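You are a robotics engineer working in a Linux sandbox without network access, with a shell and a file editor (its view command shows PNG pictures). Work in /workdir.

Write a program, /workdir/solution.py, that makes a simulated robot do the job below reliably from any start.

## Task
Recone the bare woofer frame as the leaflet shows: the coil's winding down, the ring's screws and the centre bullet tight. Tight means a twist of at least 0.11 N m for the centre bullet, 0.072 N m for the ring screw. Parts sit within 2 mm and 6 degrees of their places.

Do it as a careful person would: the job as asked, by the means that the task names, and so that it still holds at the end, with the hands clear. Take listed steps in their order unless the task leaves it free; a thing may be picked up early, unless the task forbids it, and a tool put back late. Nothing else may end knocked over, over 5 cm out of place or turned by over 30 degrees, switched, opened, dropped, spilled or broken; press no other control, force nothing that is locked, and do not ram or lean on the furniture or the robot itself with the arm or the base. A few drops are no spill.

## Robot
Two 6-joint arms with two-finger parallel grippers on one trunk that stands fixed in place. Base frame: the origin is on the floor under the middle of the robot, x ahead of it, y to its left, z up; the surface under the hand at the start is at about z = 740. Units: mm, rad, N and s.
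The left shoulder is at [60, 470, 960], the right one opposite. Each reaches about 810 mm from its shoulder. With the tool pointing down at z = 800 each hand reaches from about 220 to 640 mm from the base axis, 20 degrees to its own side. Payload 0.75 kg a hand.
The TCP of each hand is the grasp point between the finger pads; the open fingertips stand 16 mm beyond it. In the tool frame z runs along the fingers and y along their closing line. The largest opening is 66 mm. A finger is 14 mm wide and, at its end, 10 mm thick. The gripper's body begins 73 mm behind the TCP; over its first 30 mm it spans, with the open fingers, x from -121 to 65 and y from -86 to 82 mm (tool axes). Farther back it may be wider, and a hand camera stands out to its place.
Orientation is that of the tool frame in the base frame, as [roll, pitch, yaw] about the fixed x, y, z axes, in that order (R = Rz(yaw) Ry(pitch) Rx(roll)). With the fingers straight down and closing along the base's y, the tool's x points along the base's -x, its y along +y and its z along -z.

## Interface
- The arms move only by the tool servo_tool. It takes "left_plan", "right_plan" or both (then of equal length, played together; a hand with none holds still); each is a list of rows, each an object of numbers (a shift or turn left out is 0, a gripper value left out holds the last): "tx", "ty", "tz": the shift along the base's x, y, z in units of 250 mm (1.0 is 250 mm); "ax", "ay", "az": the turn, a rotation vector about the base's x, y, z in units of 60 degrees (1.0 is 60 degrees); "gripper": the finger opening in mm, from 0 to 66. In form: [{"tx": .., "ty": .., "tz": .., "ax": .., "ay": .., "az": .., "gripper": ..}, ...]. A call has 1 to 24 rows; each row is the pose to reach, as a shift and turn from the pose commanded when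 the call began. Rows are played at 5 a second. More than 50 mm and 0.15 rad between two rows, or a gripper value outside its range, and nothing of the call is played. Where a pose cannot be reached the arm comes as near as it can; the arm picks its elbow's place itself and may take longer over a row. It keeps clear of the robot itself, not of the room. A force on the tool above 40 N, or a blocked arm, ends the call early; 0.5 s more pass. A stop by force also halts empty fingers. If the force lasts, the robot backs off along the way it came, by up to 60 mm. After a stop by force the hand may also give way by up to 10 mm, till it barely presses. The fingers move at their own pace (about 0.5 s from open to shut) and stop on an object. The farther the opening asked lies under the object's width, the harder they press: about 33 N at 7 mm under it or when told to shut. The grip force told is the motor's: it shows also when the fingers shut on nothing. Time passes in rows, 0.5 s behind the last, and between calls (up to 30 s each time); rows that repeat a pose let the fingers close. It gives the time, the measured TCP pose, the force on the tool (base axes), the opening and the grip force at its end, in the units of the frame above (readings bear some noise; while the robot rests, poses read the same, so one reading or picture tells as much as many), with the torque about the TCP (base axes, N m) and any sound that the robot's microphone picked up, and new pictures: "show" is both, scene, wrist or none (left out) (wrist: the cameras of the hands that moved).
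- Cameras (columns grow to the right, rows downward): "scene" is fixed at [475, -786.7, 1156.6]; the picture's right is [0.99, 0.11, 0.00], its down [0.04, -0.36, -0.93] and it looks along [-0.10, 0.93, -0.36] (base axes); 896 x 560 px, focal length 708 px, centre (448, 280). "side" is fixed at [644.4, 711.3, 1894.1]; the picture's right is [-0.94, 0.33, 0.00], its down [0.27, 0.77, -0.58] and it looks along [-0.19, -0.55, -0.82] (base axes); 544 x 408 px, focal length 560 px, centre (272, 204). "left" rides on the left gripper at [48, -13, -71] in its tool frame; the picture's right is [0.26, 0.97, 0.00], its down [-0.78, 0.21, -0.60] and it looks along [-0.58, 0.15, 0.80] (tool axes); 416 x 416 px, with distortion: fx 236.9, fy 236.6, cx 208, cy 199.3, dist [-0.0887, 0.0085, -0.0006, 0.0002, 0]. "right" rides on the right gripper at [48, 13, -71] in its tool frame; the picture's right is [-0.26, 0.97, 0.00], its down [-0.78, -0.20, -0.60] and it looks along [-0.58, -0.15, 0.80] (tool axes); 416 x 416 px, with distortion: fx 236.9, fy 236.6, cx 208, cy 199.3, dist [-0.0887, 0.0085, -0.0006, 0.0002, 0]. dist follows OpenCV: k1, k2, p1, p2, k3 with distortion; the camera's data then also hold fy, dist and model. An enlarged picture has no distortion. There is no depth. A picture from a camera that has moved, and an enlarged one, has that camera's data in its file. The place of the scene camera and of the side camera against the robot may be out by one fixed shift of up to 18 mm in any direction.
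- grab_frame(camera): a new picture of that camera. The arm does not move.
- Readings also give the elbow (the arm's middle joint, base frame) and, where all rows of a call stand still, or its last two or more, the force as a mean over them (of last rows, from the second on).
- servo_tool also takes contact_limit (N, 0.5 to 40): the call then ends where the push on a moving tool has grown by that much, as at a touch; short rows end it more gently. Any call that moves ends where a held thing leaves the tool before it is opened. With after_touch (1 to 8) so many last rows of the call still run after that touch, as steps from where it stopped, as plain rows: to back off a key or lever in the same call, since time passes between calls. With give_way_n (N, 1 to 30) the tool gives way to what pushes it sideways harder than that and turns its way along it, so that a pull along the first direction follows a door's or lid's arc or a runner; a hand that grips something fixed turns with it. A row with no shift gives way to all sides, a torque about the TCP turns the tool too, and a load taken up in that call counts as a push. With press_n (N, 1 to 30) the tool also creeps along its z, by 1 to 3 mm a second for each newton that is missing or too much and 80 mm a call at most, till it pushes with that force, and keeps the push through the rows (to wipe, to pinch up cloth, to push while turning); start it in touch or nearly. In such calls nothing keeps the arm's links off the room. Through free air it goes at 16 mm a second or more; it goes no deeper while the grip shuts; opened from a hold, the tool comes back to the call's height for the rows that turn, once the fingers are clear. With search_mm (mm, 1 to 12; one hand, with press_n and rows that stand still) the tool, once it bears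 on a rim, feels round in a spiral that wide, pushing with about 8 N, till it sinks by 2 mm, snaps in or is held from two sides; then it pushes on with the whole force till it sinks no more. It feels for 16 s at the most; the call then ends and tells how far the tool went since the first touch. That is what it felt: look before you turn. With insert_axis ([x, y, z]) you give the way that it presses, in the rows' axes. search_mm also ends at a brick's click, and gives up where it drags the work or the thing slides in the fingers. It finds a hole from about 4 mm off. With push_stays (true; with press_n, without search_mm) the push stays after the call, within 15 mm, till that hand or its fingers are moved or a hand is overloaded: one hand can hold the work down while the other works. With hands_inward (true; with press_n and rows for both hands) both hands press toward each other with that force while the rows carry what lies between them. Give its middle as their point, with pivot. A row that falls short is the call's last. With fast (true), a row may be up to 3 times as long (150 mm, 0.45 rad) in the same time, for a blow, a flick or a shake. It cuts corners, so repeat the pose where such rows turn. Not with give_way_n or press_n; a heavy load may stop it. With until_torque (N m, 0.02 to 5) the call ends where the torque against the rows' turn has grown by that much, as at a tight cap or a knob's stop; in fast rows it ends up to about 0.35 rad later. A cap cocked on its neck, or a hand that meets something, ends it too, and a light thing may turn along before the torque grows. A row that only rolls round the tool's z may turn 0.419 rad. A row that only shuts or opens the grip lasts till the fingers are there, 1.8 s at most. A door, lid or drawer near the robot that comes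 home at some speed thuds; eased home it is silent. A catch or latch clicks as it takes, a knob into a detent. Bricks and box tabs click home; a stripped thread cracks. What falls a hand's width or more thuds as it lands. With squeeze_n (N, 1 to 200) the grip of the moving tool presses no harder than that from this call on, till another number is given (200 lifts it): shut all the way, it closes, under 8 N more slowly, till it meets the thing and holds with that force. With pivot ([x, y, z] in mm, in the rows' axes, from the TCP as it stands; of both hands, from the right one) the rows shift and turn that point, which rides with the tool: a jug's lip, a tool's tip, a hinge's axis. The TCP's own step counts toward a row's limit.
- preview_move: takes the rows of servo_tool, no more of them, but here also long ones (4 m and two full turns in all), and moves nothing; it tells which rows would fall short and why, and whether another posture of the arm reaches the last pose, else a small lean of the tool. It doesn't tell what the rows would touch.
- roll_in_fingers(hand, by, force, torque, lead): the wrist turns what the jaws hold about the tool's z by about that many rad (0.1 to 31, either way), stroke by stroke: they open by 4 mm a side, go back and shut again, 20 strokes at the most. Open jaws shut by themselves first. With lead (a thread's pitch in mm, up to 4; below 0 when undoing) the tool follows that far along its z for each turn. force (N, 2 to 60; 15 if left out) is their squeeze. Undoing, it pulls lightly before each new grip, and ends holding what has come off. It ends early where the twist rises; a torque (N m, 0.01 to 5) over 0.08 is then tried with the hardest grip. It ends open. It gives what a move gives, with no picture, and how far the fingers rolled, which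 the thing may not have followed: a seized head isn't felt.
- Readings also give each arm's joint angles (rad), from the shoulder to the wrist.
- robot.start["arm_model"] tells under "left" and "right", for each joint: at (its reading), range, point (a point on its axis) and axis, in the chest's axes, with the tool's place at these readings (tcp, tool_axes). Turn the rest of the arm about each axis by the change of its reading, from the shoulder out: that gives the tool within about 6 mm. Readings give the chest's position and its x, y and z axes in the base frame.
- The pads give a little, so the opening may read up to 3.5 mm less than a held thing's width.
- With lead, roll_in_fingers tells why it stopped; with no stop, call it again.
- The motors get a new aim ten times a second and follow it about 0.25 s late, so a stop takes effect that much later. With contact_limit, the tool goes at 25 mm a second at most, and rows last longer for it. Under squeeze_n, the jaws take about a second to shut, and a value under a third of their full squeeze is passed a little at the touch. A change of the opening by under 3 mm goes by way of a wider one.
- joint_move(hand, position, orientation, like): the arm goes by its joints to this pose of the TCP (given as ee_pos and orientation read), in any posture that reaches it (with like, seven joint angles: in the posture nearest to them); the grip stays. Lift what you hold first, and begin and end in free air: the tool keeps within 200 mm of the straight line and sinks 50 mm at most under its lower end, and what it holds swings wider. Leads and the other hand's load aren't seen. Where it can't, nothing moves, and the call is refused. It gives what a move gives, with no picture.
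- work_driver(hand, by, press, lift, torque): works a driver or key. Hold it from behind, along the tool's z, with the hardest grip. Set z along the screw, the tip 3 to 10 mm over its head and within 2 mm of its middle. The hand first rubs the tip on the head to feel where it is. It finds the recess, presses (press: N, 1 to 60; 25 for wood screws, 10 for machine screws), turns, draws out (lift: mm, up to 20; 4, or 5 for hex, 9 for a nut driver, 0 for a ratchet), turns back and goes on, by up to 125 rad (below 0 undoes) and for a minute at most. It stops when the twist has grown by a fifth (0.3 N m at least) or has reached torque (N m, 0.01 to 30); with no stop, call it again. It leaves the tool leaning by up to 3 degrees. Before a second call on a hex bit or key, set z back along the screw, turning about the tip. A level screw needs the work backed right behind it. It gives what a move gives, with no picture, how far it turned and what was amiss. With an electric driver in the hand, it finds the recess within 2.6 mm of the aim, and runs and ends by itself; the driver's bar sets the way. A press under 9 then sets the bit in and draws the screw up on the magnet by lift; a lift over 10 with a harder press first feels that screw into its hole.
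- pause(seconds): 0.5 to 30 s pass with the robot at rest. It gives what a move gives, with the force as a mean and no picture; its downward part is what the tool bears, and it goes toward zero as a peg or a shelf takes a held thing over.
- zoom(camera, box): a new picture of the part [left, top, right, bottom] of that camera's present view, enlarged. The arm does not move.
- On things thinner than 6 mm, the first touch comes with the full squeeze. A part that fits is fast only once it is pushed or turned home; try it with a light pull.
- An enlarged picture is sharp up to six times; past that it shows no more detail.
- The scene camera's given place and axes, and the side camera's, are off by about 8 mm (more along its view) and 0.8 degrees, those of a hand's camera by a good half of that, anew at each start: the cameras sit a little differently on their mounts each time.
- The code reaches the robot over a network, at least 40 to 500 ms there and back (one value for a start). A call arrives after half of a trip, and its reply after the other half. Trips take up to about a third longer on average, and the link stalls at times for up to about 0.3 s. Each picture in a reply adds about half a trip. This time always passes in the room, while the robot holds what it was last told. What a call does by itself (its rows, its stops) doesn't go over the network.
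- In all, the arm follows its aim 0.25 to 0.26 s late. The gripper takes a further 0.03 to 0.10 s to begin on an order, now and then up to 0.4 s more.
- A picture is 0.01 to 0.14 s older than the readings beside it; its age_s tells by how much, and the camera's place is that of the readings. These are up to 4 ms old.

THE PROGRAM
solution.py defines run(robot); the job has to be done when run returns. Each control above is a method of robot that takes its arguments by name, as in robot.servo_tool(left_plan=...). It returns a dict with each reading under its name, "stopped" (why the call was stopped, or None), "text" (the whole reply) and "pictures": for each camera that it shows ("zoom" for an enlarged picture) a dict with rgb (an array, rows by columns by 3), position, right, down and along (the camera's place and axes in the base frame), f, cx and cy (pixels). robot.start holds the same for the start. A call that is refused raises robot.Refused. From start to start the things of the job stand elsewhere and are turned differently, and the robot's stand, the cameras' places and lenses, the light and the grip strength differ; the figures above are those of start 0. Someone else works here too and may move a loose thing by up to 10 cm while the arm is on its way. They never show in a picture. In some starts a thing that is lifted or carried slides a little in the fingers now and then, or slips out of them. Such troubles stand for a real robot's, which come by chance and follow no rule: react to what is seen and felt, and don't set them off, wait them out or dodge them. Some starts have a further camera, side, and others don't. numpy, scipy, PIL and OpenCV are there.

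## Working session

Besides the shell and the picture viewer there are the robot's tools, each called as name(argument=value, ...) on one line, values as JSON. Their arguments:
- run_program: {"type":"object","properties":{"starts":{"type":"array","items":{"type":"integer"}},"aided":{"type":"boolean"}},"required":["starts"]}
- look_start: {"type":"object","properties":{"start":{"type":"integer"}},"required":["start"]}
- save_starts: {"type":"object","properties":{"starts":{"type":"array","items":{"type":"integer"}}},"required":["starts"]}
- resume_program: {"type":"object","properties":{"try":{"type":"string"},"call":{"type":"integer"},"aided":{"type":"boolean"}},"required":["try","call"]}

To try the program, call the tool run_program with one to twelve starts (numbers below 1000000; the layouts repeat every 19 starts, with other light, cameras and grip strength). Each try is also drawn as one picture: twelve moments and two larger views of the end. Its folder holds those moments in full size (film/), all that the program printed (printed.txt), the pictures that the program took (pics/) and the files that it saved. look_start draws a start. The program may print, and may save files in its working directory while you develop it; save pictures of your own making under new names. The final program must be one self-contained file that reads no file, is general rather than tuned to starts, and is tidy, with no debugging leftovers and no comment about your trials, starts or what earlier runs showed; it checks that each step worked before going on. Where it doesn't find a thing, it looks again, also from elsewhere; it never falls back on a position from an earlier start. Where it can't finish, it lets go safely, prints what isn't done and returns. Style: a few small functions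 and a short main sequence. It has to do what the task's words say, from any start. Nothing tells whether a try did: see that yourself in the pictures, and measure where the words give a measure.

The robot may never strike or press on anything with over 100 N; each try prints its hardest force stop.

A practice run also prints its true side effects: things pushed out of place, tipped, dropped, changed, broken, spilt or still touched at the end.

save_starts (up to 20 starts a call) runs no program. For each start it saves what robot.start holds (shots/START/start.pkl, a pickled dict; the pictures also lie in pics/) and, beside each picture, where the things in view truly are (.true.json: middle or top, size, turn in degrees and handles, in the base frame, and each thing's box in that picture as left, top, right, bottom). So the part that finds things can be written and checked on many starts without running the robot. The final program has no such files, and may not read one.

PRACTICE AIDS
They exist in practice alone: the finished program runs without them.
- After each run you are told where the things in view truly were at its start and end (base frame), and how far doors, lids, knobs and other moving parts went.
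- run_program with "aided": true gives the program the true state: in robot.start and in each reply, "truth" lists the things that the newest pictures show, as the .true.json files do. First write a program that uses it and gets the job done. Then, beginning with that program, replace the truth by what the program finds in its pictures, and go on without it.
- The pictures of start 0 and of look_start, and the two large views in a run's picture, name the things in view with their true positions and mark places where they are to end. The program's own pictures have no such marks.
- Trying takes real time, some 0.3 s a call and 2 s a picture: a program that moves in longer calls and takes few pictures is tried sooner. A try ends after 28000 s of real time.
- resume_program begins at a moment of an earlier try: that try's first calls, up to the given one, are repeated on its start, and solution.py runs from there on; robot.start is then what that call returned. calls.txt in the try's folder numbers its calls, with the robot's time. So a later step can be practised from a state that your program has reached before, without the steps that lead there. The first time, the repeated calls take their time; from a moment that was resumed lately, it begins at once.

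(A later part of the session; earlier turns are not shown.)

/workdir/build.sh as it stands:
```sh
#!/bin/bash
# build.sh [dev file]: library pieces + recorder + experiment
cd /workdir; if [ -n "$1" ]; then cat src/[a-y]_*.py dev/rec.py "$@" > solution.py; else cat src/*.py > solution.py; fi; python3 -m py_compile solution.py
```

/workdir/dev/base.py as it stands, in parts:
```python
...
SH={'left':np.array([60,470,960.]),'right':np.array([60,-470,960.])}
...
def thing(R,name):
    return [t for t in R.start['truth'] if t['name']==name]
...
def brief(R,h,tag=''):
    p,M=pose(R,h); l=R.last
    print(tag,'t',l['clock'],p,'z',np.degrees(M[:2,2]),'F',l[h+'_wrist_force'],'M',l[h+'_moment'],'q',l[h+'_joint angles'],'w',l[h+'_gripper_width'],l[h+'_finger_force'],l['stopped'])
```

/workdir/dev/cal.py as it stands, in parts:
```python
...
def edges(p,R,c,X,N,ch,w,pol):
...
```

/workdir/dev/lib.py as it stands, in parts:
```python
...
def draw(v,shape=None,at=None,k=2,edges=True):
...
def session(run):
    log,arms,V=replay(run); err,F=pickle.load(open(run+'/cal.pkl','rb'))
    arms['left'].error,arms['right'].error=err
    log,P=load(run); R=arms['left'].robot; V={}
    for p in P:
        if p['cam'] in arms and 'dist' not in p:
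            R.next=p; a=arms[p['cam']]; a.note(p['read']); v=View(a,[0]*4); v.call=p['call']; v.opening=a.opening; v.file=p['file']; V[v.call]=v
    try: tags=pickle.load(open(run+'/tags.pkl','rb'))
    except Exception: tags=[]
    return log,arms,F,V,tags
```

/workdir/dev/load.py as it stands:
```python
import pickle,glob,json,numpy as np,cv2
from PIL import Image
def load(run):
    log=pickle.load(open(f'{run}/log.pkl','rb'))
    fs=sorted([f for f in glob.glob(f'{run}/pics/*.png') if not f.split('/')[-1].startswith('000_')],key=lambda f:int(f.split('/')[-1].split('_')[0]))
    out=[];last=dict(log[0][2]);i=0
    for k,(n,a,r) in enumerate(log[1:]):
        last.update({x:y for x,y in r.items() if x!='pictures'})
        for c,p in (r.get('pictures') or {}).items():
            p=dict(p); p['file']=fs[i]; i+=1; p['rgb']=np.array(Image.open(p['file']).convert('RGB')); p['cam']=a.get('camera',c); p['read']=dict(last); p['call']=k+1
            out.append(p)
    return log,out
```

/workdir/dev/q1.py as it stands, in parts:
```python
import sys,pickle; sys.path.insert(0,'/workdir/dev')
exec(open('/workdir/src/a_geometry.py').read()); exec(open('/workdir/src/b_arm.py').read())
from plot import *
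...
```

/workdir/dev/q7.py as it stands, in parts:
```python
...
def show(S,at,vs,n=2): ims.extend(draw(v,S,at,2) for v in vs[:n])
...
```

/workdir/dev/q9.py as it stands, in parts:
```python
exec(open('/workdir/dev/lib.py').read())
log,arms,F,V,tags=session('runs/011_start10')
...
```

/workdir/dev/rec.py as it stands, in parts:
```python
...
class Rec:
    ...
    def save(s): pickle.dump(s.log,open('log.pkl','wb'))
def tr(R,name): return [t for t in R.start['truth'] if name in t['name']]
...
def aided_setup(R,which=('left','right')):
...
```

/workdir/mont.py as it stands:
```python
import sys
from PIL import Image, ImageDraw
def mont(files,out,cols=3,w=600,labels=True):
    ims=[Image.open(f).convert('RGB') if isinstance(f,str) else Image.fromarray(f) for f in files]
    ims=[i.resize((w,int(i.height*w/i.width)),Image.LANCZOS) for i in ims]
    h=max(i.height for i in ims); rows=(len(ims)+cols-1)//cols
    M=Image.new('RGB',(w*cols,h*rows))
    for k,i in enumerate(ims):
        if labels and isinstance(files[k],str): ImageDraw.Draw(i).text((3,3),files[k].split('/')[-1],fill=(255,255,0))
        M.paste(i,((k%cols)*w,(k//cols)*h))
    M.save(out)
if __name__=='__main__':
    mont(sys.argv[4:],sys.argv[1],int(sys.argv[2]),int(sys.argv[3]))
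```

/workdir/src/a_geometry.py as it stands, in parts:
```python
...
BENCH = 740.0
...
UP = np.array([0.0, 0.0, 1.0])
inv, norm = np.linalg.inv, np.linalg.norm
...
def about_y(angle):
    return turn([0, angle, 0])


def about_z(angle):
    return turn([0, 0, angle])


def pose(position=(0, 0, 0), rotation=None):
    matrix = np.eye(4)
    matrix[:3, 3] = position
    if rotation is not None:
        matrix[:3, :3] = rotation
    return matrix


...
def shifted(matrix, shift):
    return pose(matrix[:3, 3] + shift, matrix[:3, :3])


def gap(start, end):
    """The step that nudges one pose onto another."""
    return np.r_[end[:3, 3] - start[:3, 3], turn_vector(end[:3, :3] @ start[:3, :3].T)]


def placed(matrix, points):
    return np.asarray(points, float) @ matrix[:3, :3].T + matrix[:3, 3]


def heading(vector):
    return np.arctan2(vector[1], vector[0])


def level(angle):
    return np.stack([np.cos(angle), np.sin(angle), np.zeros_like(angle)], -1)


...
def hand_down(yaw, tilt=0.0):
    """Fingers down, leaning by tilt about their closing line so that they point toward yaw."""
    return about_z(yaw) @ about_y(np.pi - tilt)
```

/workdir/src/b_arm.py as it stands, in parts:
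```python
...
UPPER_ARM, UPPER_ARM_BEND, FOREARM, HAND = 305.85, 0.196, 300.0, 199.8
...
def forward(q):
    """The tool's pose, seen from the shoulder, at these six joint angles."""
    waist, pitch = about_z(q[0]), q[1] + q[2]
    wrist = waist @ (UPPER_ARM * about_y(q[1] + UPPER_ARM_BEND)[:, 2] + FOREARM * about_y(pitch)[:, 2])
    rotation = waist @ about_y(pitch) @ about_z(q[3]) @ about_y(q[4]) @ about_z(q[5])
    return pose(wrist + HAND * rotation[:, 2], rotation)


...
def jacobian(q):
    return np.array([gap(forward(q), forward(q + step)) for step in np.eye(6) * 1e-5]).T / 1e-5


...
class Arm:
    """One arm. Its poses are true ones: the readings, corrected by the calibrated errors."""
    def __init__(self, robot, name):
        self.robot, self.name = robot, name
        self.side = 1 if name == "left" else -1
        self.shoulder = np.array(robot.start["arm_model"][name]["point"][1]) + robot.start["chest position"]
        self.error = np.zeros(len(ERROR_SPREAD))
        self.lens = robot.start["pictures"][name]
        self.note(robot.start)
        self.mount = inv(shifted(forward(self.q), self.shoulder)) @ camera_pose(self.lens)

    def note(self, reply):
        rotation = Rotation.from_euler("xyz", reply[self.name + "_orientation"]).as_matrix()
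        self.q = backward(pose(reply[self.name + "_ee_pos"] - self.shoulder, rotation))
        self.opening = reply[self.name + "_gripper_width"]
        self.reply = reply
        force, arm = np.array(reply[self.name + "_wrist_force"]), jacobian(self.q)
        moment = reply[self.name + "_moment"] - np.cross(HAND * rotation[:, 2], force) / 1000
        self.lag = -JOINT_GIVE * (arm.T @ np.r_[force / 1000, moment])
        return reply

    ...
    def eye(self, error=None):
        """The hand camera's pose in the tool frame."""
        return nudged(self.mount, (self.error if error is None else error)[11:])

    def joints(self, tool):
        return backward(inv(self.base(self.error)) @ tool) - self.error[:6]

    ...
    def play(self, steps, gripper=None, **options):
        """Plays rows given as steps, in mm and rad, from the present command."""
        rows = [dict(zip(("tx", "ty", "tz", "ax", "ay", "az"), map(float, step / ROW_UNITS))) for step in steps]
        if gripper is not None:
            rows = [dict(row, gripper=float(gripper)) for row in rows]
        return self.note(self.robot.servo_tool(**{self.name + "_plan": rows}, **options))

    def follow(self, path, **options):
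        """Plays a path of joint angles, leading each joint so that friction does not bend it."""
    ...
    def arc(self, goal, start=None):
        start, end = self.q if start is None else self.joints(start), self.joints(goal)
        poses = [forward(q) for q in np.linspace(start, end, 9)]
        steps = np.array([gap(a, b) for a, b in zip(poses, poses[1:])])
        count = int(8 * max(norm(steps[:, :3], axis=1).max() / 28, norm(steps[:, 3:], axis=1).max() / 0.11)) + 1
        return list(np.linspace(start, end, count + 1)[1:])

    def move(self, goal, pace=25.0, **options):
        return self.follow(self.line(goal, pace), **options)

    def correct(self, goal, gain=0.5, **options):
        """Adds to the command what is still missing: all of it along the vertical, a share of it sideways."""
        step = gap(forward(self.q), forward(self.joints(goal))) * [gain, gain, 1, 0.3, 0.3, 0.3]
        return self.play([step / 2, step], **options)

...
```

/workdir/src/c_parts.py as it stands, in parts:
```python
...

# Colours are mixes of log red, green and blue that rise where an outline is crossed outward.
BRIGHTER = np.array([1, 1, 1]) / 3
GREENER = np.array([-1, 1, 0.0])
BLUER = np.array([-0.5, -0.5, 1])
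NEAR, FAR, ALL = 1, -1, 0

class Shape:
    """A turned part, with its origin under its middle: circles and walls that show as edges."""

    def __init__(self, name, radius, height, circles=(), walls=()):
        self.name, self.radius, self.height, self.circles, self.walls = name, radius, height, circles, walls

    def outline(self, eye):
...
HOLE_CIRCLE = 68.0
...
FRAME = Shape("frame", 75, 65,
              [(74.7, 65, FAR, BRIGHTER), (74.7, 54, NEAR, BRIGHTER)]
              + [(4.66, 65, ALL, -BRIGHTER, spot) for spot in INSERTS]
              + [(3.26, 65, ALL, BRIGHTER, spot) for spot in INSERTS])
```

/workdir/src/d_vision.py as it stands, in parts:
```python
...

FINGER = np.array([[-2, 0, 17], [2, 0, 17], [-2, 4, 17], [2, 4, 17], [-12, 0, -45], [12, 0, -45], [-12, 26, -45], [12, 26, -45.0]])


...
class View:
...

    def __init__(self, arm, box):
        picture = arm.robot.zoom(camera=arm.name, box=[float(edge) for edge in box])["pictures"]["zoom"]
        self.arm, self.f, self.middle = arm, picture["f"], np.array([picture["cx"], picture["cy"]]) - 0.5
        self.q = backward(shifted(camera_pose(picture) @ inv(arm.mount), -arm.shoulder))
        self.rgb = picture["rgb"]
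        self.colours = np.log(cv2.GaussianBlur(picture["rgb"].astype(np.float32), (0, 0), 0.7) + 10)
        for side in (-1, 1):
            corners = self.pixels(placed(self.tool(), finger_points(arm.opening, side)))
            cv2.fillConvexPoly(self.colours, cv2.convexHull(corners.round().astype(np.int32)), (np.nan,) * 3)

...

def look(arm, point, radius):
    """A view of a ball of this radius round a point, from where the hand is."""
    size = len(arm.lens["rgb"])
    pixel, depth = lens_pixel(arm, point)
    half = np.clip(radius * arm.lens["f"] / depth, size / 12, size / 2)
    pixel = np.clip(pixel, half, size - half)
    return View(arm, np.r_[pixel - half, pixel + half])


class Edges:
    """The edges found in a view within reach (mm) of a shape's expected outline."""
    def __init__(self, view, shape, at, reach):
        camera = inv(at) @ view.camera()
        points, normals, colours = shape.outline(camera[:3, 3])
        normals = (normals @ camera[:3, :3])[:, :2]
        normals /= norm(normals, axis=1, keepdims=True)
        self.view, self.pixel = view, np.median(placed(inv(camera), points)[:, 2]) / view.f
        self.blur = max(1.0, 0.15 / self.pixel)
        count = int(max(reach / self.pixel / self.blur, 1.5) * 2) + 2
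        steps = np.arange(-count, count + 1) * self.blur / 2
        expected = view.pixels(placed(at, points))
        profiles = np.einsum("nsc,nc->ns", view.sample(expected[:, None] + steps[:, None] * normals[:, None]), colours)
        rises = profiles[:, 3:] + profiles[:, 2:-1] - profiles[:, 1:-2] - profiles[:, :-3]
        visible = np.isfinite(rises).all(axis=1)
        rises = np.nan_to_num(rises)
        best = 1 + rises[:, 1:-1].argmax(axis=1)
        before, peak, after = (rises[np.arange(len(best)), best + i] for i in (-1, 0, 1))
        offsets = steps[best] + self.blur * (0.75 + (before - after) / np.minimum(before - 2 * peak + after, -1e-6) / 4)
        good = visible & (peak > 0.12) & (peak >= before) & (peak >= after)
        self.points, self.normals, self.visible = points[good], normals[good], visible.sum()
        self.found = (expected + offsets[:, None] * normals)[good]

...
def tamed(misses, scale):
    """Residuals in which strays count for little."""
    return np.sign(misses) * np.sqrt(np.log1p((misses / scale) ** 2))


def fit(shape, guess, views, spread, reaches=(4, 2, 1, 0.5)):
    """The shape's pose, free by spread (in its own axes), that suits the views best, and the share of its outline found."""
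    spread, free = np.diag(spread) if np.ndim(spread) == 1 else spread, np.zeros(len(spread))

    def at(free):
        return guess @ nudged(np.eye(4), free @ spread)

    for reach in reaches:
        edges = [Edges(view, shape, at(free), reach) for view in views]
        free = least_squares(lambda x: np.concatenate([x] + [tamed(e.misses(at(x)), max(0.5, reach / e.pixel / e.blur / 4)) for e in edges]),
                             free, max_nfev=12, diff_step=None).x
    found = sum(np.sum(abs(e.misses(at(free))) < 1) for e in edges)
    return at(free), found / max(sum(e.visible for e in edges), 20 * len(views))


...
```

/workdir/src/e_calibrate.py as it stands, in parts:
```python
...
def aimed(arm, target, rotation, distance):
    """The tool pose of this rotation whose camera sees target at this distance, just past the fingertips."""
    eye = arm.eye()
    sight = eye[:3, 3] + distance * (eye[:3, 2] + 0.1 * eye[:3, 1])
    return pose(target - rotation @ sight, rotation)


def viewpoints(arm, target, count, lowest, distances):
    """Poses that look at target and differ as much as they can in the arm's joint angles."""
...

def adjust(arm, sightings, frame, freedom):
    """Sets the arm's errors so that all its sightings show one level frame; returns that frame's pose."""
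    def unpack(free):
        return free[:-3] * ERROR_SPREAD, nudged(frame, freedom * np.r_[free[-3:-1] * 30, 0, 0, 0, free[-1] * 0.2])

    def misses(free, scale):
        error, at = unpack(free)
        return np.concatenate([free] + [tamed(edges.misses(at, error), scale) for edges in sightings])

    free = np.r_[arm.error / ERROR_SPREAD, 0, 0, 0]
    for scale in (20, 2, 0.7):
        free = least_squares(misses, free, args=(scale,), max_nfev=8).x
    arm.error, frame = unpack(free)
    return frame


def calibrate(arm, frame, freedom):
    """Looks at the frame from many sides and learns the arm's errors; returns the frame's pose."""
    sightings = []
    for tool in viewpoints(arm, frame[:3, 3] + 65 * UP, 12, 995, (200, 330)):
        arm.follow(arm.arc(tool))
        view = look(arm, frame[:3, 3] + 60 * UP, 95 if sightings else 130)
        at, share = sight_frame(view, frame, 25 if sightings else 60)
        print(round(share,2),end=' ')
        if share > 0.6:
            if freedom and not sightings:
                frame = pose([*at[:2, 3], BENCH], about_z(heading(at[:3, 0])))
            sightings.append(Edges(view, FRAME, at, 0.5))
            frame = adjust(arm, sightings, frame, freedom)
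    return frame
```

View /workdir/v/a.png

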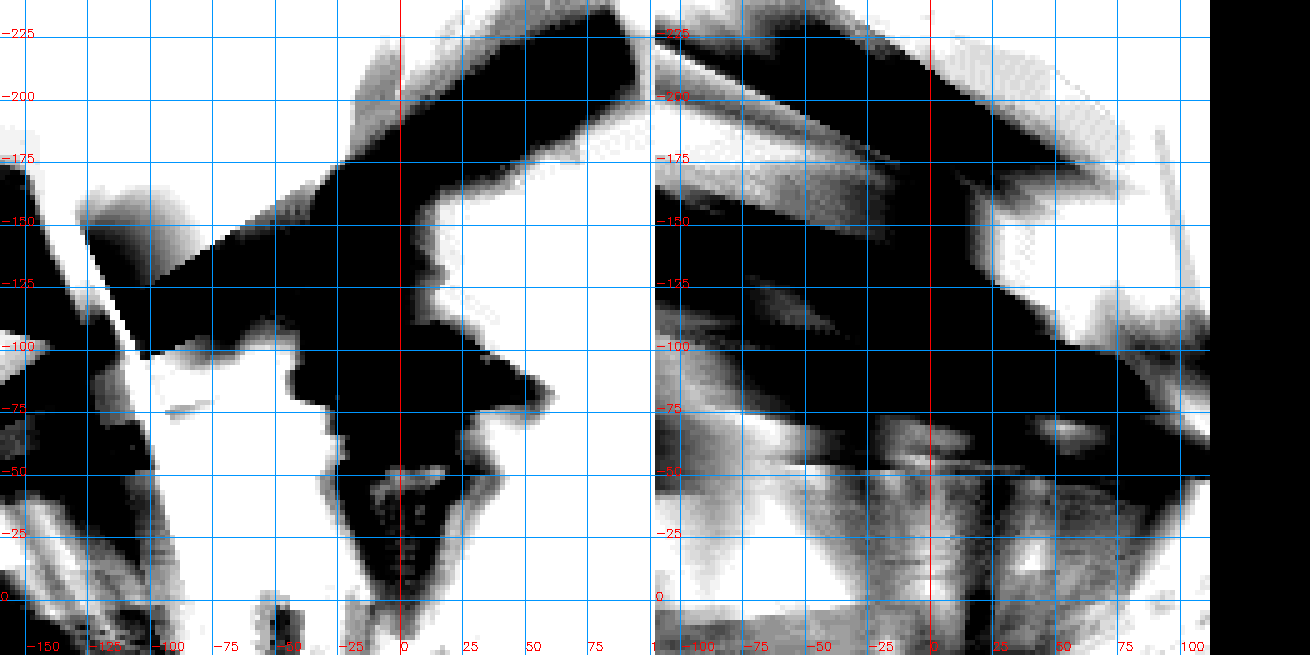

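```bash
cd /workdir; python3 - <<'E'
s=open('src/c_parts.py').read()
s=s.replace('''BRIGHTER = np.array([1, 1, 1]) / 3
GREENER = np.array([-1, 1, 0.0])
BLUER = np.array([-0.5, -0.5, 1])
''','''BRIGHTER = np.array([1, 1, 1, 0]) / 3
GREENER = np.array([-1, 1, 0, 0.0])
BLUER = np.array([-0.5, -0.5, 1, 0])
RICHER = np.array([0, 0, 0, 3.0])
''').replace("mixes of log red, green and blue that","mixes of log red, green, blue and saturation that")
s=s.replace('''circles=(), walls=()):
        self.name, self.radius, self.height, self.circles, self.walls = name, radius, height, circles, walls
''','''circles=(), walls=(), softness=0.15):
        self.name, self.radius, self.height = name, radius, height
        self.circles, self.walls, self.softness = circles, walls, softness
''')
s+='''COIL = Shape("coil", 14.2, 40, [(14.2, 40, FAR, BLUER), (12.35, 40, ALL, BRIGHTER), (14.2, 1, NEAR, GREENER)],
             [((14.2, 2), (14.2, 38), GREENER)])
SPIDER = Shape("spider", 28.8, 8, [(28.6, 2, FAR, BLUER), (28.7, 0.3, NEAR, BLUER), (18.5, 8, ALL, -BRIGHTER), (15, 8, ALL, BRIGHTER)])
CONE = Shape("cone", 61.2, 28, [(61.2, 22, FAR, BRIGHTER), (61.2, 19.5, NEAR, BRIGHTER), (21, 28, ALL, -BRIGHTER), (18.5, 28, ALL, BRIGHTER)])
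RING = Shape("ring", 74.8, 7.6,
             [(74.8, 7.6, FAR, GREENER), (74.8, 0, NEAR, GREENER), (58.6, 7.6, NEAR, -GREENER), (58.6, 0, FAR, -GREENER)]
             + [(3.3, 7.6, NEAR, BRIGHTER, spot) for spot in HOLE_CIRCLE * level(np.pi / 4 * np.arange(8))])
SCREW = Shape("screw", 4.4, 18, [(4.1, 17.3, FAR, RICHER), (2.2, 0.3, NEAR, RICHER)], [((2.3, 0.5), (2.3, 8), RICHER)], softness=0.35)
BULLET = Shape("bullet", 11.5, 74, [(7, 70.5, FAR, RICHER)],
               [((11.5, 58), (9.5, 66), RICHER), ((9.5, 66), (7, 70.5), RICHER), ((11.5, 12), (11.5, 56), BRIGHTER)], softness=0.6)


class Fingertips:
    """The ends of the two fingers, in the tool frame."""
    softness = 0.15

    def __init__(self, opening):
        self.opening = opening

    def outline(self, eye):
        points, normals = [], []
        corners = np.array([[-2.2, 0, 13], [-1.8, 0, 16], [8.4, 0, 16], [9.3, 0, 13.7]])
        for side in (-1, 1):
            for start, end in zip(corners, corners[1:]):
                spots = np.linspace(start, end, 14)[3:-3] + [0, side * self.opening / 2, 0]
                points += [spots]
                normals += [side * np.cross(eye - spots, end - start)]
        return np.vstack(points), np.vstack(normals), np.tile(BRIGHTER, (48, 1))
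'''
open('src/c_parts.py','w').write(s)

s=open('src/d_vision.py').read()
s=s.replace('''FINGER = np.array([[-2, 0, 17], [2, 0, 17], [-2, 4, 17], [2, 4, 17], [-12, 0, -45], [12, 0, -45], [-12, 26, -45], [12, 26, -45.0]])
''','''FINGER = np.array([[x, y, z] for xs, thick, z in (((-2.3, 9), 3.5, 16.4), ((-16, 33), 24, -42)) for x in xs for y in (-0.3, thick)])
''')
s=s.replace("def __init__(self, arm, box):","def __init__(self, arm, box, blank=True):")
s=s.replace('''        self.colours = np.log(cv2.GaussianBlur(picture["rgb"].astype(np.float32), (0, 0), 0.7) + 10)
        for side in (-1, 1):
''','''        logs = np.log(cv2.GaussianBlur(picture["rgb"].astype(np.float32), (0, 0), 0.7) + 10) + arm.balance
        self.colours = np.dstack([logs, logs.std(axis=2)]).astype(np.float32)
        for side in (-1, 1) if blank else ():
''').replace("(np.nan,) * 3","(np.nan,) * 4")
s=s.replace("def look(arm, point, radius):","def look(arm, point, radius, blank=True):").replace("pixel + half])","pixel + half], blank)")
s=s.replace("max(1.0, 0.15 / self.pixel)","max(1.0, shape.softness / self.pixel)").replace(", diff_step=None","")
open('src/d_vision.py','w').write(s)

s=open('src/b_arm.py').read()
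s=s.replace('''        self.lens = robot''','''        self.balance = np.zeros(3)
        self.lens = robot''')
i=s.index('    def correct(')
s=s[:i]+'''    def correct(self, goal, gains=(0.5, 0.5, 0.5), **options):
        """Adds a share of what is still missing to the command."""
        step = gap(forward(self.q), forward(self.joints(goal))) * [*gains, 0.3, 0.3, 0.3]
        return self.play([step / 2, step], **options)

    def glide(self, goal, tolerance=0.5, tries=16):
        """Homes in on a pose from above, so that the shoulder's friction never turns round."""
        for _ in range(tries):
            miss = gap(self.tool(), goal)
            if norm(miss[:2]) < tolerance and miss[2] > -0.6:
                break
            self.correct(goal, (0.5, 0.5, 0.6))
        return gap(self.tool(), goal)

    def grip(self, opening, **options):
        return self.play([np.zeros(6)] * 2, gripper=opening, **options)
'''
open('src/b_arm.py','w').write(s)

s=open('src/e_calibrate.py').read()
s=s.replace("def adjust(arm, sightings, frame, freedom):","def adjust(arm, sightings, frame, freedom, fingertips=()):")
s=s.replace('''        return np.concatenate([free] + [tamed(edges.misses(at, error), scale) for edges in sightings])
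''','''        return np.concatenate([free] + [tamed(edges.misses(at, error), scale) for edges in sightings]
                              + [tamed(edges.misses(arm.tool(edges.view.q, error), error), scale) for edges in fingertips])
''')
s=s.replace('''    sightings = []
    for tool in viewpoints(arm, frame[:3, 3] + 65 * UP, 12, 995, (200, 330)):
        arm.follow(arm.arc(tool))
''','''    sightings, fingertips = [], []
    for number, tool in enumerate(viewpoints(arm, frame[:3, 3] + 65 * UP, 12, 995, (200, 330))):
        arm.follow(arm.arc(tool))
        if number % 4 == 1:
            fingertips.append(look(arm, placed(arm.tool(), [3, 0, 14]), 50, blank=False))
''')
s=s.replace('''            frame = adjust(arm, sightings, frame, freedom)
''','''            frame = adjust(arm, sightings, frame, freedom)
    print(arm.error[11:14])
    for reach in (2, 0.7):
        tips = [Edges(view, Fingertips(arm.opening), view.tool(), reach) for view in fingertips]
        frame = adjust(arm, sightings, frame, freedom, tips)
        print([(len(e.points),round(float(np.median(abs(e.misses(e.view.tool())))),2)) for e in tips])
''')
open('src/e_calibrate.py','w').write(s)
E
cat > src/f_planning.py <<'E'


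# ---------------------------------------------------------------- keeping clear

def box_points(low, high, spacing=20):
    """Points on the faces of a box."""
    axes = [np.linspace(a, b, int((b - a) / spacing) + 2) for a, b in zip(low, high)]
    points = np.stack(np.meshgrid(*axes), -1).reshape(-1, 3)
    return points[((points == low) | (points == high)).any(axis=1)]


HAND_BODY = np.vstack([box_points(*box) for box in (
    ((-47, -86, -108), (37, 86, -73)), ((35, -28, -95), (65, 28, -66)),
    ((-132, -30, -165), (-40, 30, -95)), ((-35, -30, -225), (30, 30, -108)))])
FINGER_BODY = np.vstack([np.linspace([x0, y0, 16], [x1, y1, -52], 9) for x0, x1 in ((-2, -30), (9, 40)) for y0, y1 in ((0, 0), (5, 28))])
TIP = np.array([3.3, 0, 16])  # the middle of the fingers' ends


def hand_points(arm, tool, opening):
    """Points on the fingers, the hand and the forearm's underside."""
    q, finger = arm.joints(tool), FINGER_BODY + [0, opening / 2, 0]
    elbow = arm.shoulder + about_z(q[0]) @ (UPPER_ARM * about_y(q[1] + UPPER_ARM_BEND)[:, 2])
    forearm = np.linspace(placed(tool, [0, 0, -HAND]), elbow, 12)[:, None] + 25 * np.vstack([level(q[0] + np.array([-1.57, 1.57])), -UP])
    return np.vstack([placed(tool, np.vstack([finger, finger * [1, -1, 1], HAND_BODY])), forearm.reshape(-1, 3)])


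class Room:
    """What stands on the bench, as upright cylinders (x, y, radius, top), and the foot of the leaflet."""

    def __init__(self):
        self.fixtures, self.leaflet = [], ([0], [900])

    def clearance(self, points, things):
        x, y, z = points.T
        posts = np.array(self.fixtures + [thing.post() for thing in things]).T[:, :, None]
        beside, above = np.hypot(x - posts[0], y - posts[1]) - posts[2], z - posts[3]
        stand = np.maximum(x - 225, z - 850)
        leaflet = np.maximum(0.87 * (np.interp(y, *self.leaflet) + 0.55 * (z - BENCH) - x), z - 1010)
        return min(np.maximum(beside, above).min(), stand.min(), leaflet.min())


class Part:
    """A thing of the job, where it was last seen."""

    def __init__(self, shape, at):
        self.shape, self.at = shape, at

    def middle(self):
        return placed(self.at, self.shape.height / 2 * UP)

    def post(self):
        upright = abs(self.at[2, 2])
        lean, half = np.sqrt(max(1 - upright ** 2, 0)), self.shape.height / 2
        return (*self.middle()[:2], self.shape.radius + half * lean, self.middle()[2] + half * upright + self.shape.radius * lean)


def grasp(shape, spin, tilt):
    """The tool's pose in the part's frame, for fingers that point toward spin and lean by tilt."""
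    height, _ = GRIPS[shape.name]
    rotation = hand_down(spin, tilt)
    spot = (height + 2.5 * abs(np.sin(tilt))) * UP + (66.7 * level(spin + np.pi / 2) if shape is RING else 0)
    return pose(spot - rotation @ TIP, rotation)


# How high on each part the fingers end, and how wide it is there.
GRIPS = {"coil": (27, 28.4), "spider": (3.3, 37), "cone": (17, 42), "ring": (2.5, 16.2), "screw": (13, 8.6), "bullet": (47, 23)}
E
cat > dev/e8.py <<'E'
OUT=[]
def say(*a): OUT.append(' '.join(str(x) for x in a))
def snap(a,p,r,tag,**k):
    v=look(a,p,r,**k); TAGS.append((tag,len(a.robot.log)-1,None)); return v
TAGS=[]
def goto(a,T,z=930):
    up=lambda T:shifted(T,[0,0,max(0,z-T[2,3])])
    a.move(up(a.tool())); a.follow(a.arc(up(T))); a.move(T)
def force(a): return np.array(a.reply[a.name+'_wrist_force'])
def pick(a,w,shape,at,spin,tilt,spread=(3,3,.5,0,0,0)):
    g=grasp(shape,spin,tilt); width=GRIPS[shape.name][1]; a.grip(min(66,width+16))
    goto(a,at@g@pose([0,0,-55])); mid=lambda:placed(at,[0,0,shape.height/2]); rad=np.hypot(shape.radius,shape.height/2)+5
    v=snap(a,mid(),rad,'pre '+shape.name); at0=at; at,q=fit(shape,at,[v],spread); say(shape.name,'seen',gap(at0,at)[:3],round(q,2)); TAGS[-1]=TAGS[-1][:2]+(at,)
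    a.move(shifted(at@g,[0,0,14]),pace=15); n=len(a.robot.log); say('glide',a.glide(at@g)[:3],len(a.robot.log)-n)
    v=snap(a,mid(),rad,'open '+shape.name); TAGS[-1]=TAGS[-1][:2]+(at,)
    a.grip(0,squeeze_n=20); a.grip(0); held=inv(a.tool())@at; say('opening',a.opening,a.reply[a.name+'_finger_force'],'tool miss',gap(a.tool(),at@g)[:3])
    a.move(shifted(a.tool(),[0,0,60]),pace=15)
    return inhand(a,shape,held)
def inhand(a,shape,held):
    at=a.tool()@held; rad=np.hypot(shape.radius,shape.height/2)+5
    v=snap(a,placed(at,[0,0,shape.height/2]),rad,'held '+shape.name)
    B=np.kron(np.eye(2),held[:3,:3]); B=np.diag([2,.5,1,.01,.06,.02 if shape is RING else 0])@B
    at2,q=fit(shape,at,[v],B); h2=inv(v.tool())@at2; TAGS[-1]=TAGS[-1][:2]+(at2,)
    say('in hand',gap(held,h2)[:3],np.degrees(gap(held,h2)[3:]),round(q,2),a.opening); return h2
def put(a,w,shape,held,goal,entry,off=(0,0),release=True):
    rise=entry-goal[2,3]
    goto(a,shifted(goal,[0,0,rise+14])@inv(held)); held=inhand(a,shape,held)
    T=shifted(goal,[*off,0])@inv(held); n=len(a.robot.log); say('glide',a.glide(shifted(T,[0,0,rise+2]),.4)[:3],len(a.robot.log)-n,force(a))
    f0=force(a)[2]
    for i in range(14):
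        m=gap(a.tool(),T); a.correct(shifted(T,[0,0,-m[2]-4]),(.3,.3,1)); say('   ',gap(T,a.tool())[:3],force(a),a.reply['stopped'] or '')
        if force(a)[2]>f0+7: break
    inhand(a,shape,held); snap(w,placed(goal,[0,0,15]),80,'put '+shape.name)
    if release:
        a.move(shifted(a.tool(),[0,0,.01])); a.grip(GRIPS[shape.name][1]+10); a.move(shifted(a.tool(),[0,0,50]),pace=15)
        v=snap(a,placed(goal,[0,0,shape.height/2]),shape.radius+15,'after '+shape.name); at,q=fit(shape,goal,[v],[2,2,3,.03,.03,.02]); say('after',gap(goal,at)[:3],np.degrees(gap(goal,at)[3:]),round(q,2)); TAGS[-1]=TAGS[-1][:2]+(at,)
def spun(goal,held,yaw):
    T=goal@inv(held); return goal@pose(rotation=about_z(yaw-heading(-T[:3,0])))
def run(robot):
    R=Rec(robot)
    try:
        (L,Rr),F=aided_setup(R)
        Rr.follow(Rr.arc(aimed(Rr,F[:3,3]+[0,0,50],hand_down(1.7,.3),380)))
        for shape,n,z,entry in ((COIL,'coil',15,26),(SPIDER,'spider',34,55),(CONE,'cone',42,55)):
            c=np.array(tr(R,n)[0]['centre']); at=pose(c-[0,0,shape.height/2])
            held=pick(L,Rr,shape,at,heading(c-L.shoulder),0,(3,3,1,.03*(shape is CONE),.03*(shape is CONE),0))
            put(L,Rr,shape,held,spun(shifted(F,[0,0,z]),held,heading(F[:3,3]-L.shoulder)),740+entry)
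    finally:
        R.save(); pickle.dump(TAGS,open('tags.pkl','wb')); open('out.txt','w').write('\n'.join(OUT))
E
./build.sh dev/e8.py
```

```text
(no output)
```

run_program(starts=[1], aided=true)

```text
start 1: the program ran to its end; ended at 303 s after 181 calls; force stops 0; side effects: none; picture: runs/012_start1/film.png
truly, at the start (base frame, mm): bare woofer frame middle [359.0, 81.0, 776.0], turned -102.0 degrees; voice coil middle [403.0, 203.0, 760.0], turned -100.0 degrees; spider ring middle [338.0, 323.0, 754.0], turned -87.0 degrees; paper cone middle [495.0, 355.0, 754.0], turned -139.0 degrees; clamp ring middle [392.0, -195.0, 744.0], turned 4.0 degrees; centre bullet middle [504.0, -91.0, 777.0], turned -97.0 degrees; ring screw middle [574.0, 85.0, 749.0], turned -17.0 degrees; ring screw middle [382.0, -83.0, 749.0], turned 5.0 degrees; ring screw middle [560.0, 216.0, 749.0], turned -150.0 degrees; ring screw middle [494.0, 101.0, 749.0], turned 118.0 degrees; electric cross screwdriver middle [549.0, -148.0, 899.0], turned -90.0 degrees; way bar (green end pushed in: it drives in; red: o middle [544.0, -148.0, 848.0], slid to 5.0 (shut -5.0, open 5.0); cross screwdriver middle [550.0, -234.0, 841.0], turned -90.0 degrees; electric cross screwdriver shaft middle [550.0, -148.0, 795.0], turned to -0.0 degrees (shut 0.0, open 360.0); leaflet middle [746.0, 225.0, 873.0], turned -84.0 degrees
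truly, at the end (base frame, mm): bare woofer frame middle [361.0, 80.0, 776.0], turned -102.0 degrees; voice coil middle [361.0, 80.0, 772.0], turned -113.0 degrees; spider ring middle [361.0, 80.0, 778.0], turned -111.0 degrees; paper cone middle [361.0, 80.0, 796.0], turned -176.0 degrees; clamp ring middle [392.0, -195.0, 744.0], turned 4.0 degrees; centre bullet middle [504.0, -91.0, 777.0], turned -97.0 degrees; ring screw middle [574.0, 85.0, 749.0], turned -17.0 degrees; ring screw middle [382.0, -83.0, 749.0], turned 5.0 degrees; ring screw middle [560.0, 216.0, 749.0], turned -150.0 degrees; ring screw middle [494.0, 101.0, 749.0], turned 118.0 degrees; electric cross screwdriver middle [549.0, -148.0, 899.0], turned -90.0 degrees; way bar (green end pushed in: it drives in; red: o middle [544.0, -148.0, 848.0], slid to 5.0 (shut -5.0, open 5.0); cross screwdriver middle [550.0, -234.0, 841.0], turned -90.0 degrees; electric cross screwdriver shaft middle [550.0, -148.0, 795.0], turned to -0.0 degrees (shut 0.0, open 360.0); scrap tray middle [420.0, -490.0, 754.0], turned -90.0 degrees; leaflet middle [746.0, 225.0, 873.0], turned -84.0 degrees
truly, parts that move: way bar (green end pushed in: it drives in; red: o slides from -5 (shut) to 5 (open) mm: 5 at the start, 5 to 5 on the way, 5 at the end; electric cross screwdriver shaft turns from 0 (shut) to 360 (open) degrees: -0 at the start, -0 to -0 on the way, -0 at the end
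0.95 0.95 0.95 0.98 0.99 0.95 0.96 0.97 0.98 0.95 0.89 0.95 [ 1.31 -2.11  0.31]
[(48, 0.26), (48, 0.32), (48, 0.27)]
[(48, 0.28), (48, 0.36), (48, 0.3)]
left [-0.52 -0.38  0.09  0.2   0.76 -0.07] [ 6.11  1.62 -0.03] [ 0.35 -1.91 -0.44]
0.32 0.84 0.92 0.89 0.88 0.91 [  5.46  -4.22 -10.75]
[(36, 0.15), (32, 1.25)]
[(27, 0.12), (24, 0.2)]
right [-1.3   0.61  0.25  1.18  1.67  2.58] [-2.41  3.23 -2.97] [  5.91  -3.69 -11.37]
```

```bash
cd /workdir; cat > dev/show.py <<'E'
# show.py run [substring ...] : montage of tagged views with outlines
exec(open('/workdir/dev/lib.py').read())
log,arms,F,V,tags=session(sys.argv[1]); SH={s.name:s for s in(FRAME,COIL,SPIDER,CONE,RING,SCREW,BULLET)}
ims=[]
for t,c,at in tags:
    if len(sys.argv)>2 and not any(k in t for k in sys.argv[2:]): continue
    im=draw(V[c],SH[t.split()[1]] if at is not None else None,at,1); cv2.putText(im,f'{t} {c}',(3,14),0,.5,(255,255,0)); ims.append(im)
mont(ims[:20],'v/a.png',5 if len(ims)>12 else 4,380 if len(ims)>12 else 416)
E
cat runs/012_start1/out.txt; python3 dev/show.py runs/012_start1 open held put
```

```text
coil seen [-0.22 -1.41  1.71] 0.74
glide [ 0.16 -0.19 -0.29] 3
opening 28.1 18.1 tool miss [ 0.96 -0.2   0.8 ]
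in hand [-0.51 -0.65  0.09] [-0.03 -0.93  0.01] 0.77 28.1
in hand [-0.06  0.   -0.37] [-0.14 -0.53  0.08] 0.56 28.1
glide [-0.34 -0.13  2.  ] 7 [-12.7  15.3   2.2]
    [0.54 0.22 9.62] [-6.8  8.3  4.6] 
    [ 0.65 -0.19  5.33] [-7.6  9.3  4.2] 
    [ 0.94 -0.81  3.02] [0.  0.4 6.3] 
    [ 1.23 -1.13 -0.09] [ 0.1 -1.3  8.3] 
    [ 1.33 -1.53 -0.59] [ 3.4 -3.5 14.6] 
in hand [-1.79  0.68  2.77] [-0.26  0.43  0.16] 0.49 28.0
after [ 2.5  -3.47 -0.22] [-2.03 -2.69  0.  ] 0.59
spider seen [ 1.71 -0.53  1.06] 0.69
glide [-0.   -0.2   0.22] 6
opening 35.9 17.9 tool miss [-1.01 -0.79  0.33]
in hand [-0.17  1.06 -0.21] [0.06 1.06 0.07] 0.74 35.8
in hand [ 0.24 -0.09 -0.32] [0.4  0.26 0.06] 0.83 35.8
glide [-0.35  0.01 -0.21] 14 [-9.2 11.6 -1. ]
    [ 0.64 -0.52 23.2 ] [-0.2  1.1  2.8] 
    [ 1.63 -1.63 22.78] [-0.6  2.4  6. ] 
    [ 1.72 -2.25 19.38] [-0.3  1.3  5.3] 
    [ 1.92 -2.06 16.37] [ 2.9 -3.7  6.3] 
in hand [ 0.1  -0.02 -0.1 ] [0.09 0.34 0.11] 0.83 35.8
after [ 0.59 -2.25  3.2 ] [0.68 1.33 0.03] 0.71
cone seen [ 2.47 -1.99  1.57] 0.97
glide [0.25 0.43 0.28] 13
opening 39.9 18.0 tool miss [-0.15  0.03  0.07]
in hand [-0.44 -0.05 -0.01] [-0.06 -0.12  0.09] 0.97 39.9
in hand [ 0.04 -0.01  0.  ] [0.03 0.19 0.11] 0.91 39.9
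glide [-0.01 -0.19 -0.17] 10 [-9.8 13.3 -1. ]
    [ 0.68 -1.22 15.45] [-8.1  8.1  3.4] 
    [ 1.76 -2.84 13.73] [-0.6 -1.6  5.5] 
    [ 2.58 -1.66 10.43] [ 2.3 -2.9  5.6] 
    [ 1.39 -0.27  4.85] [-1.5  2.8  3.6] 
    [ 1.58 -1.19  2.64] [ 3.2 -3.3  5.9] 
    [ 1.77 -1.5   1.54] [-3.9  5.7  9. ] 
in hand [ 0.57 -0.26 -1.06] [0.19 0.45 0.12] 0.69 39.6
after [ 0.89 -2.17  3.4 ] [-0.02  0.03 -0.  ] 0.81
```

View /workdir/v/a.png

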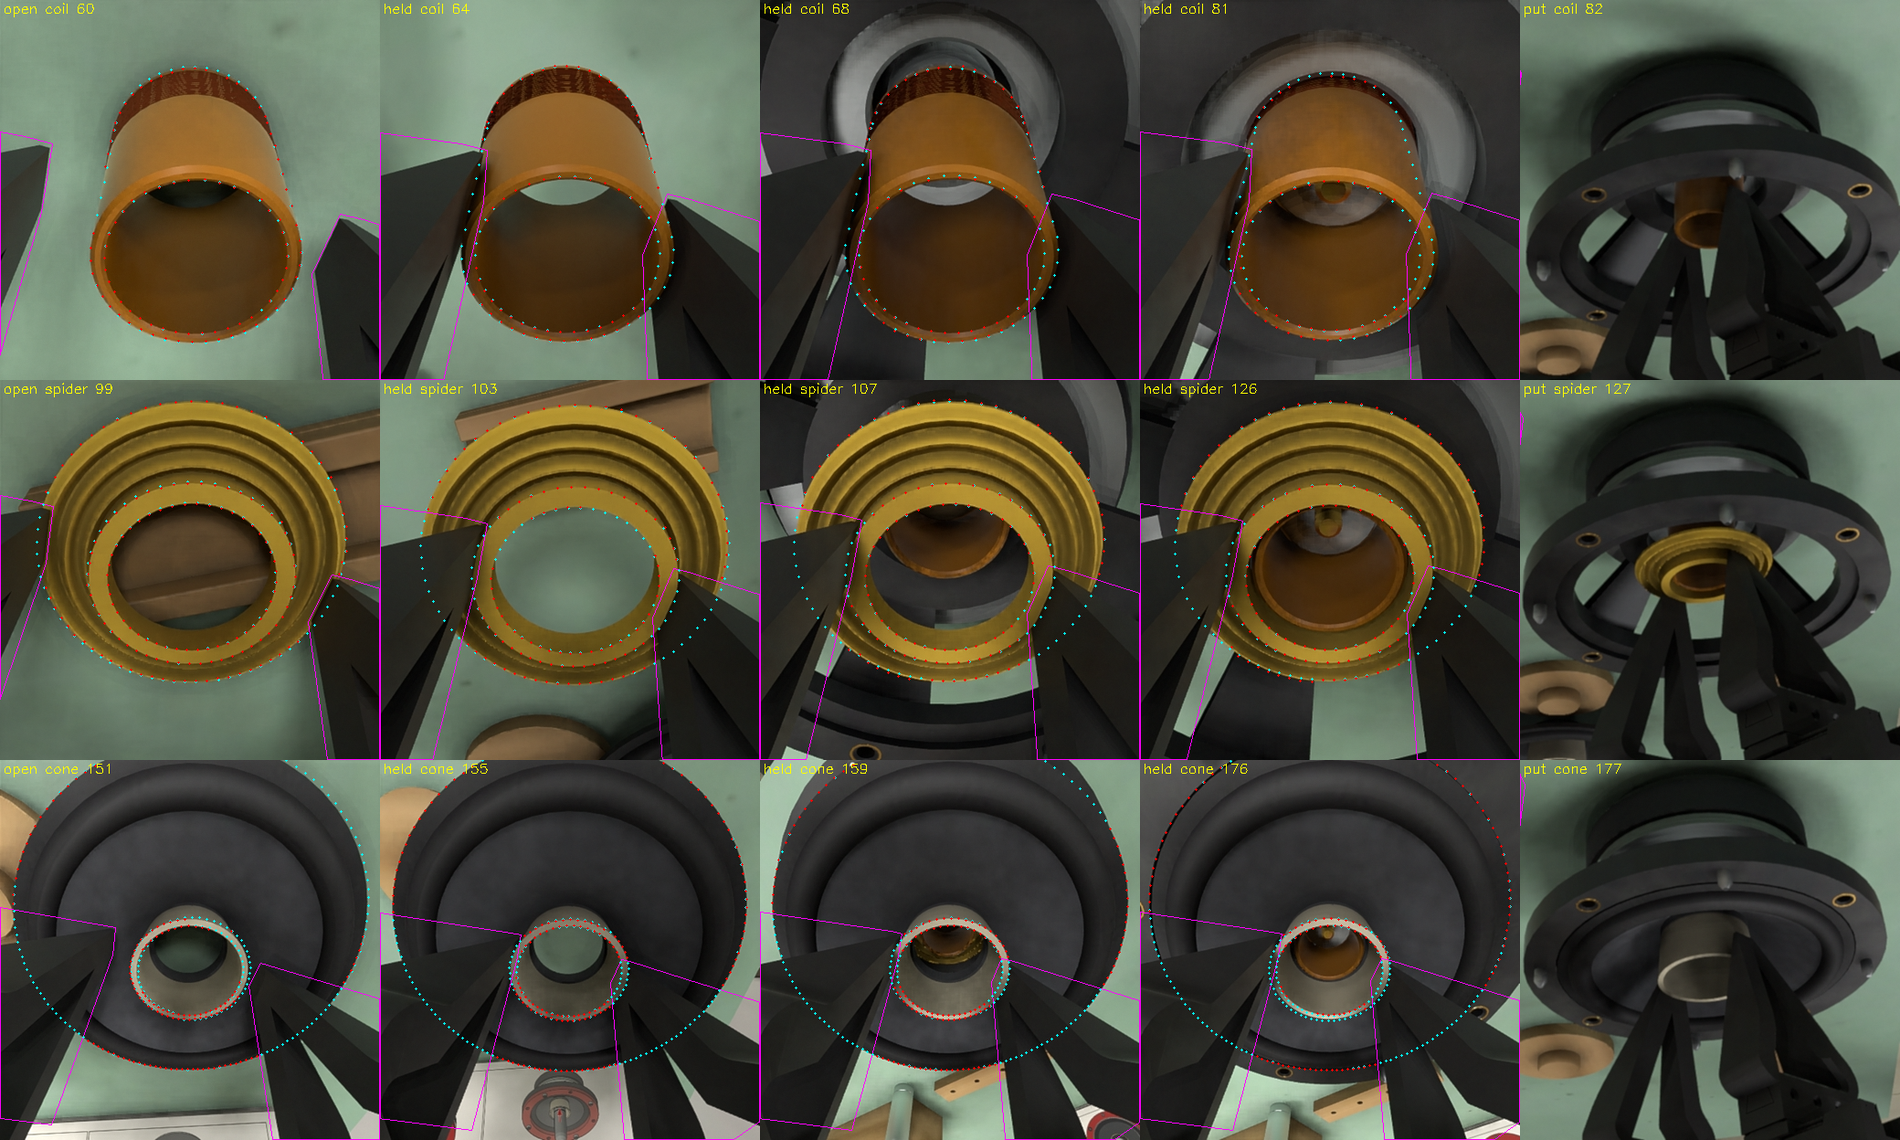

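```bash
cd /workdir
cat > dev/q10.py <<'E'
exec(open('/workdir/dev/lib.py').read())
log,arms,F,V,tags=session('runs/012_start1'); L=arms['left']
cal=[v for v in V.values() if v.arm is L and v.call<30]
for v in cal:
    at,q=fit(FRAME,F,[v],[3,3,3,.02,.02,.02]); print(v.call,round(q,2),v.tool()[:3,3],np.degrees(v.q),(at@pose([0,0,65]))[:3,3]-F[:3,3]-[0,0,65],np.degrees(gap(F,at)[3:]))
for t,c,a in tags:
    if t.startswith('after') or t.startswith('put'):
        v=V[c]; at,q=fit(FRAME,F,[v],[3,3,3,.02,.02,.02]); print(t,round(q,2),v.tool()[:3,3],np.degrees(v.q),(at@pose([0,0,65]))[:3,3]-F[:3,3]-[0,0,65],np.degrees(gap(F,at)[3:]))
E
python3 dev/q10.py
```

```text
5 0.95 [ 348.8     8.79 1001.67] [ -59.5    19.54   79.07    4.57   54.01 -152.56] [-0.01  0.03 -0.3 ] [-0.16 -0.19 -0.02]
7 0.83 [ 235.16   27.57 1009.78] [ -72.02    2.74  104.15   12.76   37.87 -134.73] [ 0.38  0.16 -0.47] [-0.17  0.14 -0.34]
8 0.95 [ 235.16   27.56 1009.68] [ -72.02    2.74  104.17   12.76   37.84 -134.73] [ 0.08 -0.02  0.16] [-0.31  0.08 -0.06]
10 0.95 [349.3  -21.91 995.52] [ -57.64   32.73   56.54   -6.09   73.45 -133.16] [-0.22  0.07 -0.02] [-0.25 -0.1  -0.02]
12 0.98 [ 364.55   29.63 1005.82] [-42.7   41.39  45.13 -36.83  98.34 -87.18] [0.12 0.06 0.06] [-0.12  0.04 -0.01]
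14 0.99 [ 304.23  117.72 1043.15] [-43.11  24.32  65.76 -29.06 106.85 -29.81] [-0.08 -0.2   0.28] [ 0.06  0.1  -0.07]
16 0.81 [ 229.6    91.67 1010.32] [-70.96  32.65  57.71  11.17 118.69 -10.27] [ 0.35  0.15 -0.56] [-0.14  0.01  0.32]
17 0.95 [ 229.6    91.56 1010.32] [-70.97  32.67  57.67  11.17 118.7  -10.27] [-0.01  0.1   0.02] [-0.    0.03  0.06]
19 0.96 [ 269.48  185.7  1006.82] [-35.65  -0.01 107.13 -34.53  78.67  -6.41] [ 0.24  0.2  -0.18] [ 0.11  0.19 -0.11]
21 0.97 [ 327.18  180.22 1017.52] [-47.18  20.73  72.32  -1.1  106.6   30.33] [-0.1  -0.07  0.04] [ 0.25  0.05 -0.02]
23 0.98 [ 300.27  176.73 1010.34] [-66.99   7.75  96.01  31.07  85.61  43.64] [0.   0.06 0.2 ] [ 0.13 -0.06  0.08]
25 0.83 [415.73 184.65 997.83] [-44.96  17.52  79.68  13.88  80.67  93.88] [-0.01 -0.24 -0.44] [ 0.37 -0.23  0.27]
26 0.95 [415.85 184.62 997.93] [-44.95  17.53  79.66  13.88  80.66  93.88] [ 0.05  0.07 -0.06] [ 0.25 -0.22  0.01]
28 0.89 [ 437.23  113.5  1006.22] [-51.87  35.18  51.27  22.11  95.49 113.74] [-0.12 -0.1   0.33] [ 0.15 -0.25 -0.03]
put coil 0.71 [ 331.44 -171.14  921.  ] [ 41.17   8.16 108.38  16.89  53.86 -69.34] [-0.58  0.01  0.39] [ 0.2  -0.23 -0.24]
after coil 0.0 [363.66  75.13 844.56] [-52.57  36.47  77.78  -0.13  66.16  -1.  ] [0. 0. 0.] [0. 0. 0.]
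put spider 0.72 [ 331.35 -170.94  919.48] [ 41.19   8.4  108.35  16.91  53.84 -69.38] [ 0.57 -1.55  0.28] [ 0.17 -0.24 -0.09]
after spider 0.0 [363.54  76.13 856.64] [-52.9   33.63  80.39   0.94  63.76  -1.74] [0. 0. 0.] [0. 0. 0.]
put cone 0.71 [ 331.38 -170.97  919.15] [ 41.18   8.46 108.33  16.91  53.85 -69.42] [ 0.68 -1.6   0.3 ] [ 0.19 -0.23 -0.06]
after cone 0.87 [361.29  77.78 860.79] [-52.58  33.87  79.07  -0.21  66.5   -0.9 ] [ 1.29 -2.63  0.65] [ 0.16 -0.    0.26]
```

```bash
cd /workdir; cat > dev/e6.py <<'E'
def corr(a,goal,sink,v):
    miss=gap(a.tool(),goal)*[.5,.5,1,.3,.3,.3]; miss[2]=-sink
    if v==3: miss[:2]*=1.5
    J=jacobian(a.q); W=np.array([1,1,.5,15,15,15.]); travel=np.zeros(6)
    if v==0: W[3:]=300
    free=[0,1,2,3,4,5] if v==0 else [0,1,3,4,5]
    if v==2: W[3:]=100
    def solve(free):
        t=np.zeros(6); t[free]=np.linalg.lstsq(J[:,free]*W[:,None],miss*W,rcond=None)[0]; return t
    t=solve(free)
    if t[1]<0: W[3:]=15; W[2]=.3; t=solve([j for j in free if j!=1])
    st=J@t; a.play([st/2,st])
def run(robot):
    R=Rec(robot); rng=np.random.default_rng(1); out=[]
    try:
        arms=[Arm(R,'left'),Arm(R,'right')]
        for a in arms: a.move(pose([250,a.side*400,1030],hand_down(-a.side*.3)))
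        for a in arms:
            for k in range(6):
                p=np.array([rng.uniform(300,400),a.side*rng.uniform(10,300),rng.uniform(860,880)])
                if k==5: p=a.shoulder+575*level(-a.side*.9)-[0,0,100]
                az=heading(p-a.shoulder); T=pose(p,hand_down(az+rng.uniform(-1,1)*(k==1),.3*(k==2)))
                for v in range(4):
                    a.move(shifted(T,[rng.uniform(-40,10),rng.uniform(-40,40),70])); E=[]
                    hs=[14,10,7,5,3.5,2,1,0,0,-2,-4,-8]
                    a.move(shifted(T,[0,0,hs[0]]))
                    for i,h in enumerate(hs):
                        G=shifted(T,[0,0,h])
                        if i: corr(a,G,max(0,-gap(a.tool(),G)[2]),v)
                        e=gap(G,a.tool()); E.append(np.r_[about_z(-az)@e[:3],np.degrees(norm(e[3:]))])
                    out.append((a.name,k,v,np.array(E)))
            a.move(pose([250,a.side*400,1030],hand_down(-a.side*.3)))
    finally:
        R.save(); pickle.dump(out,open('out.pkl','wb'))
E
./build.sh dev/e6.py
```

```text
(no output)
```

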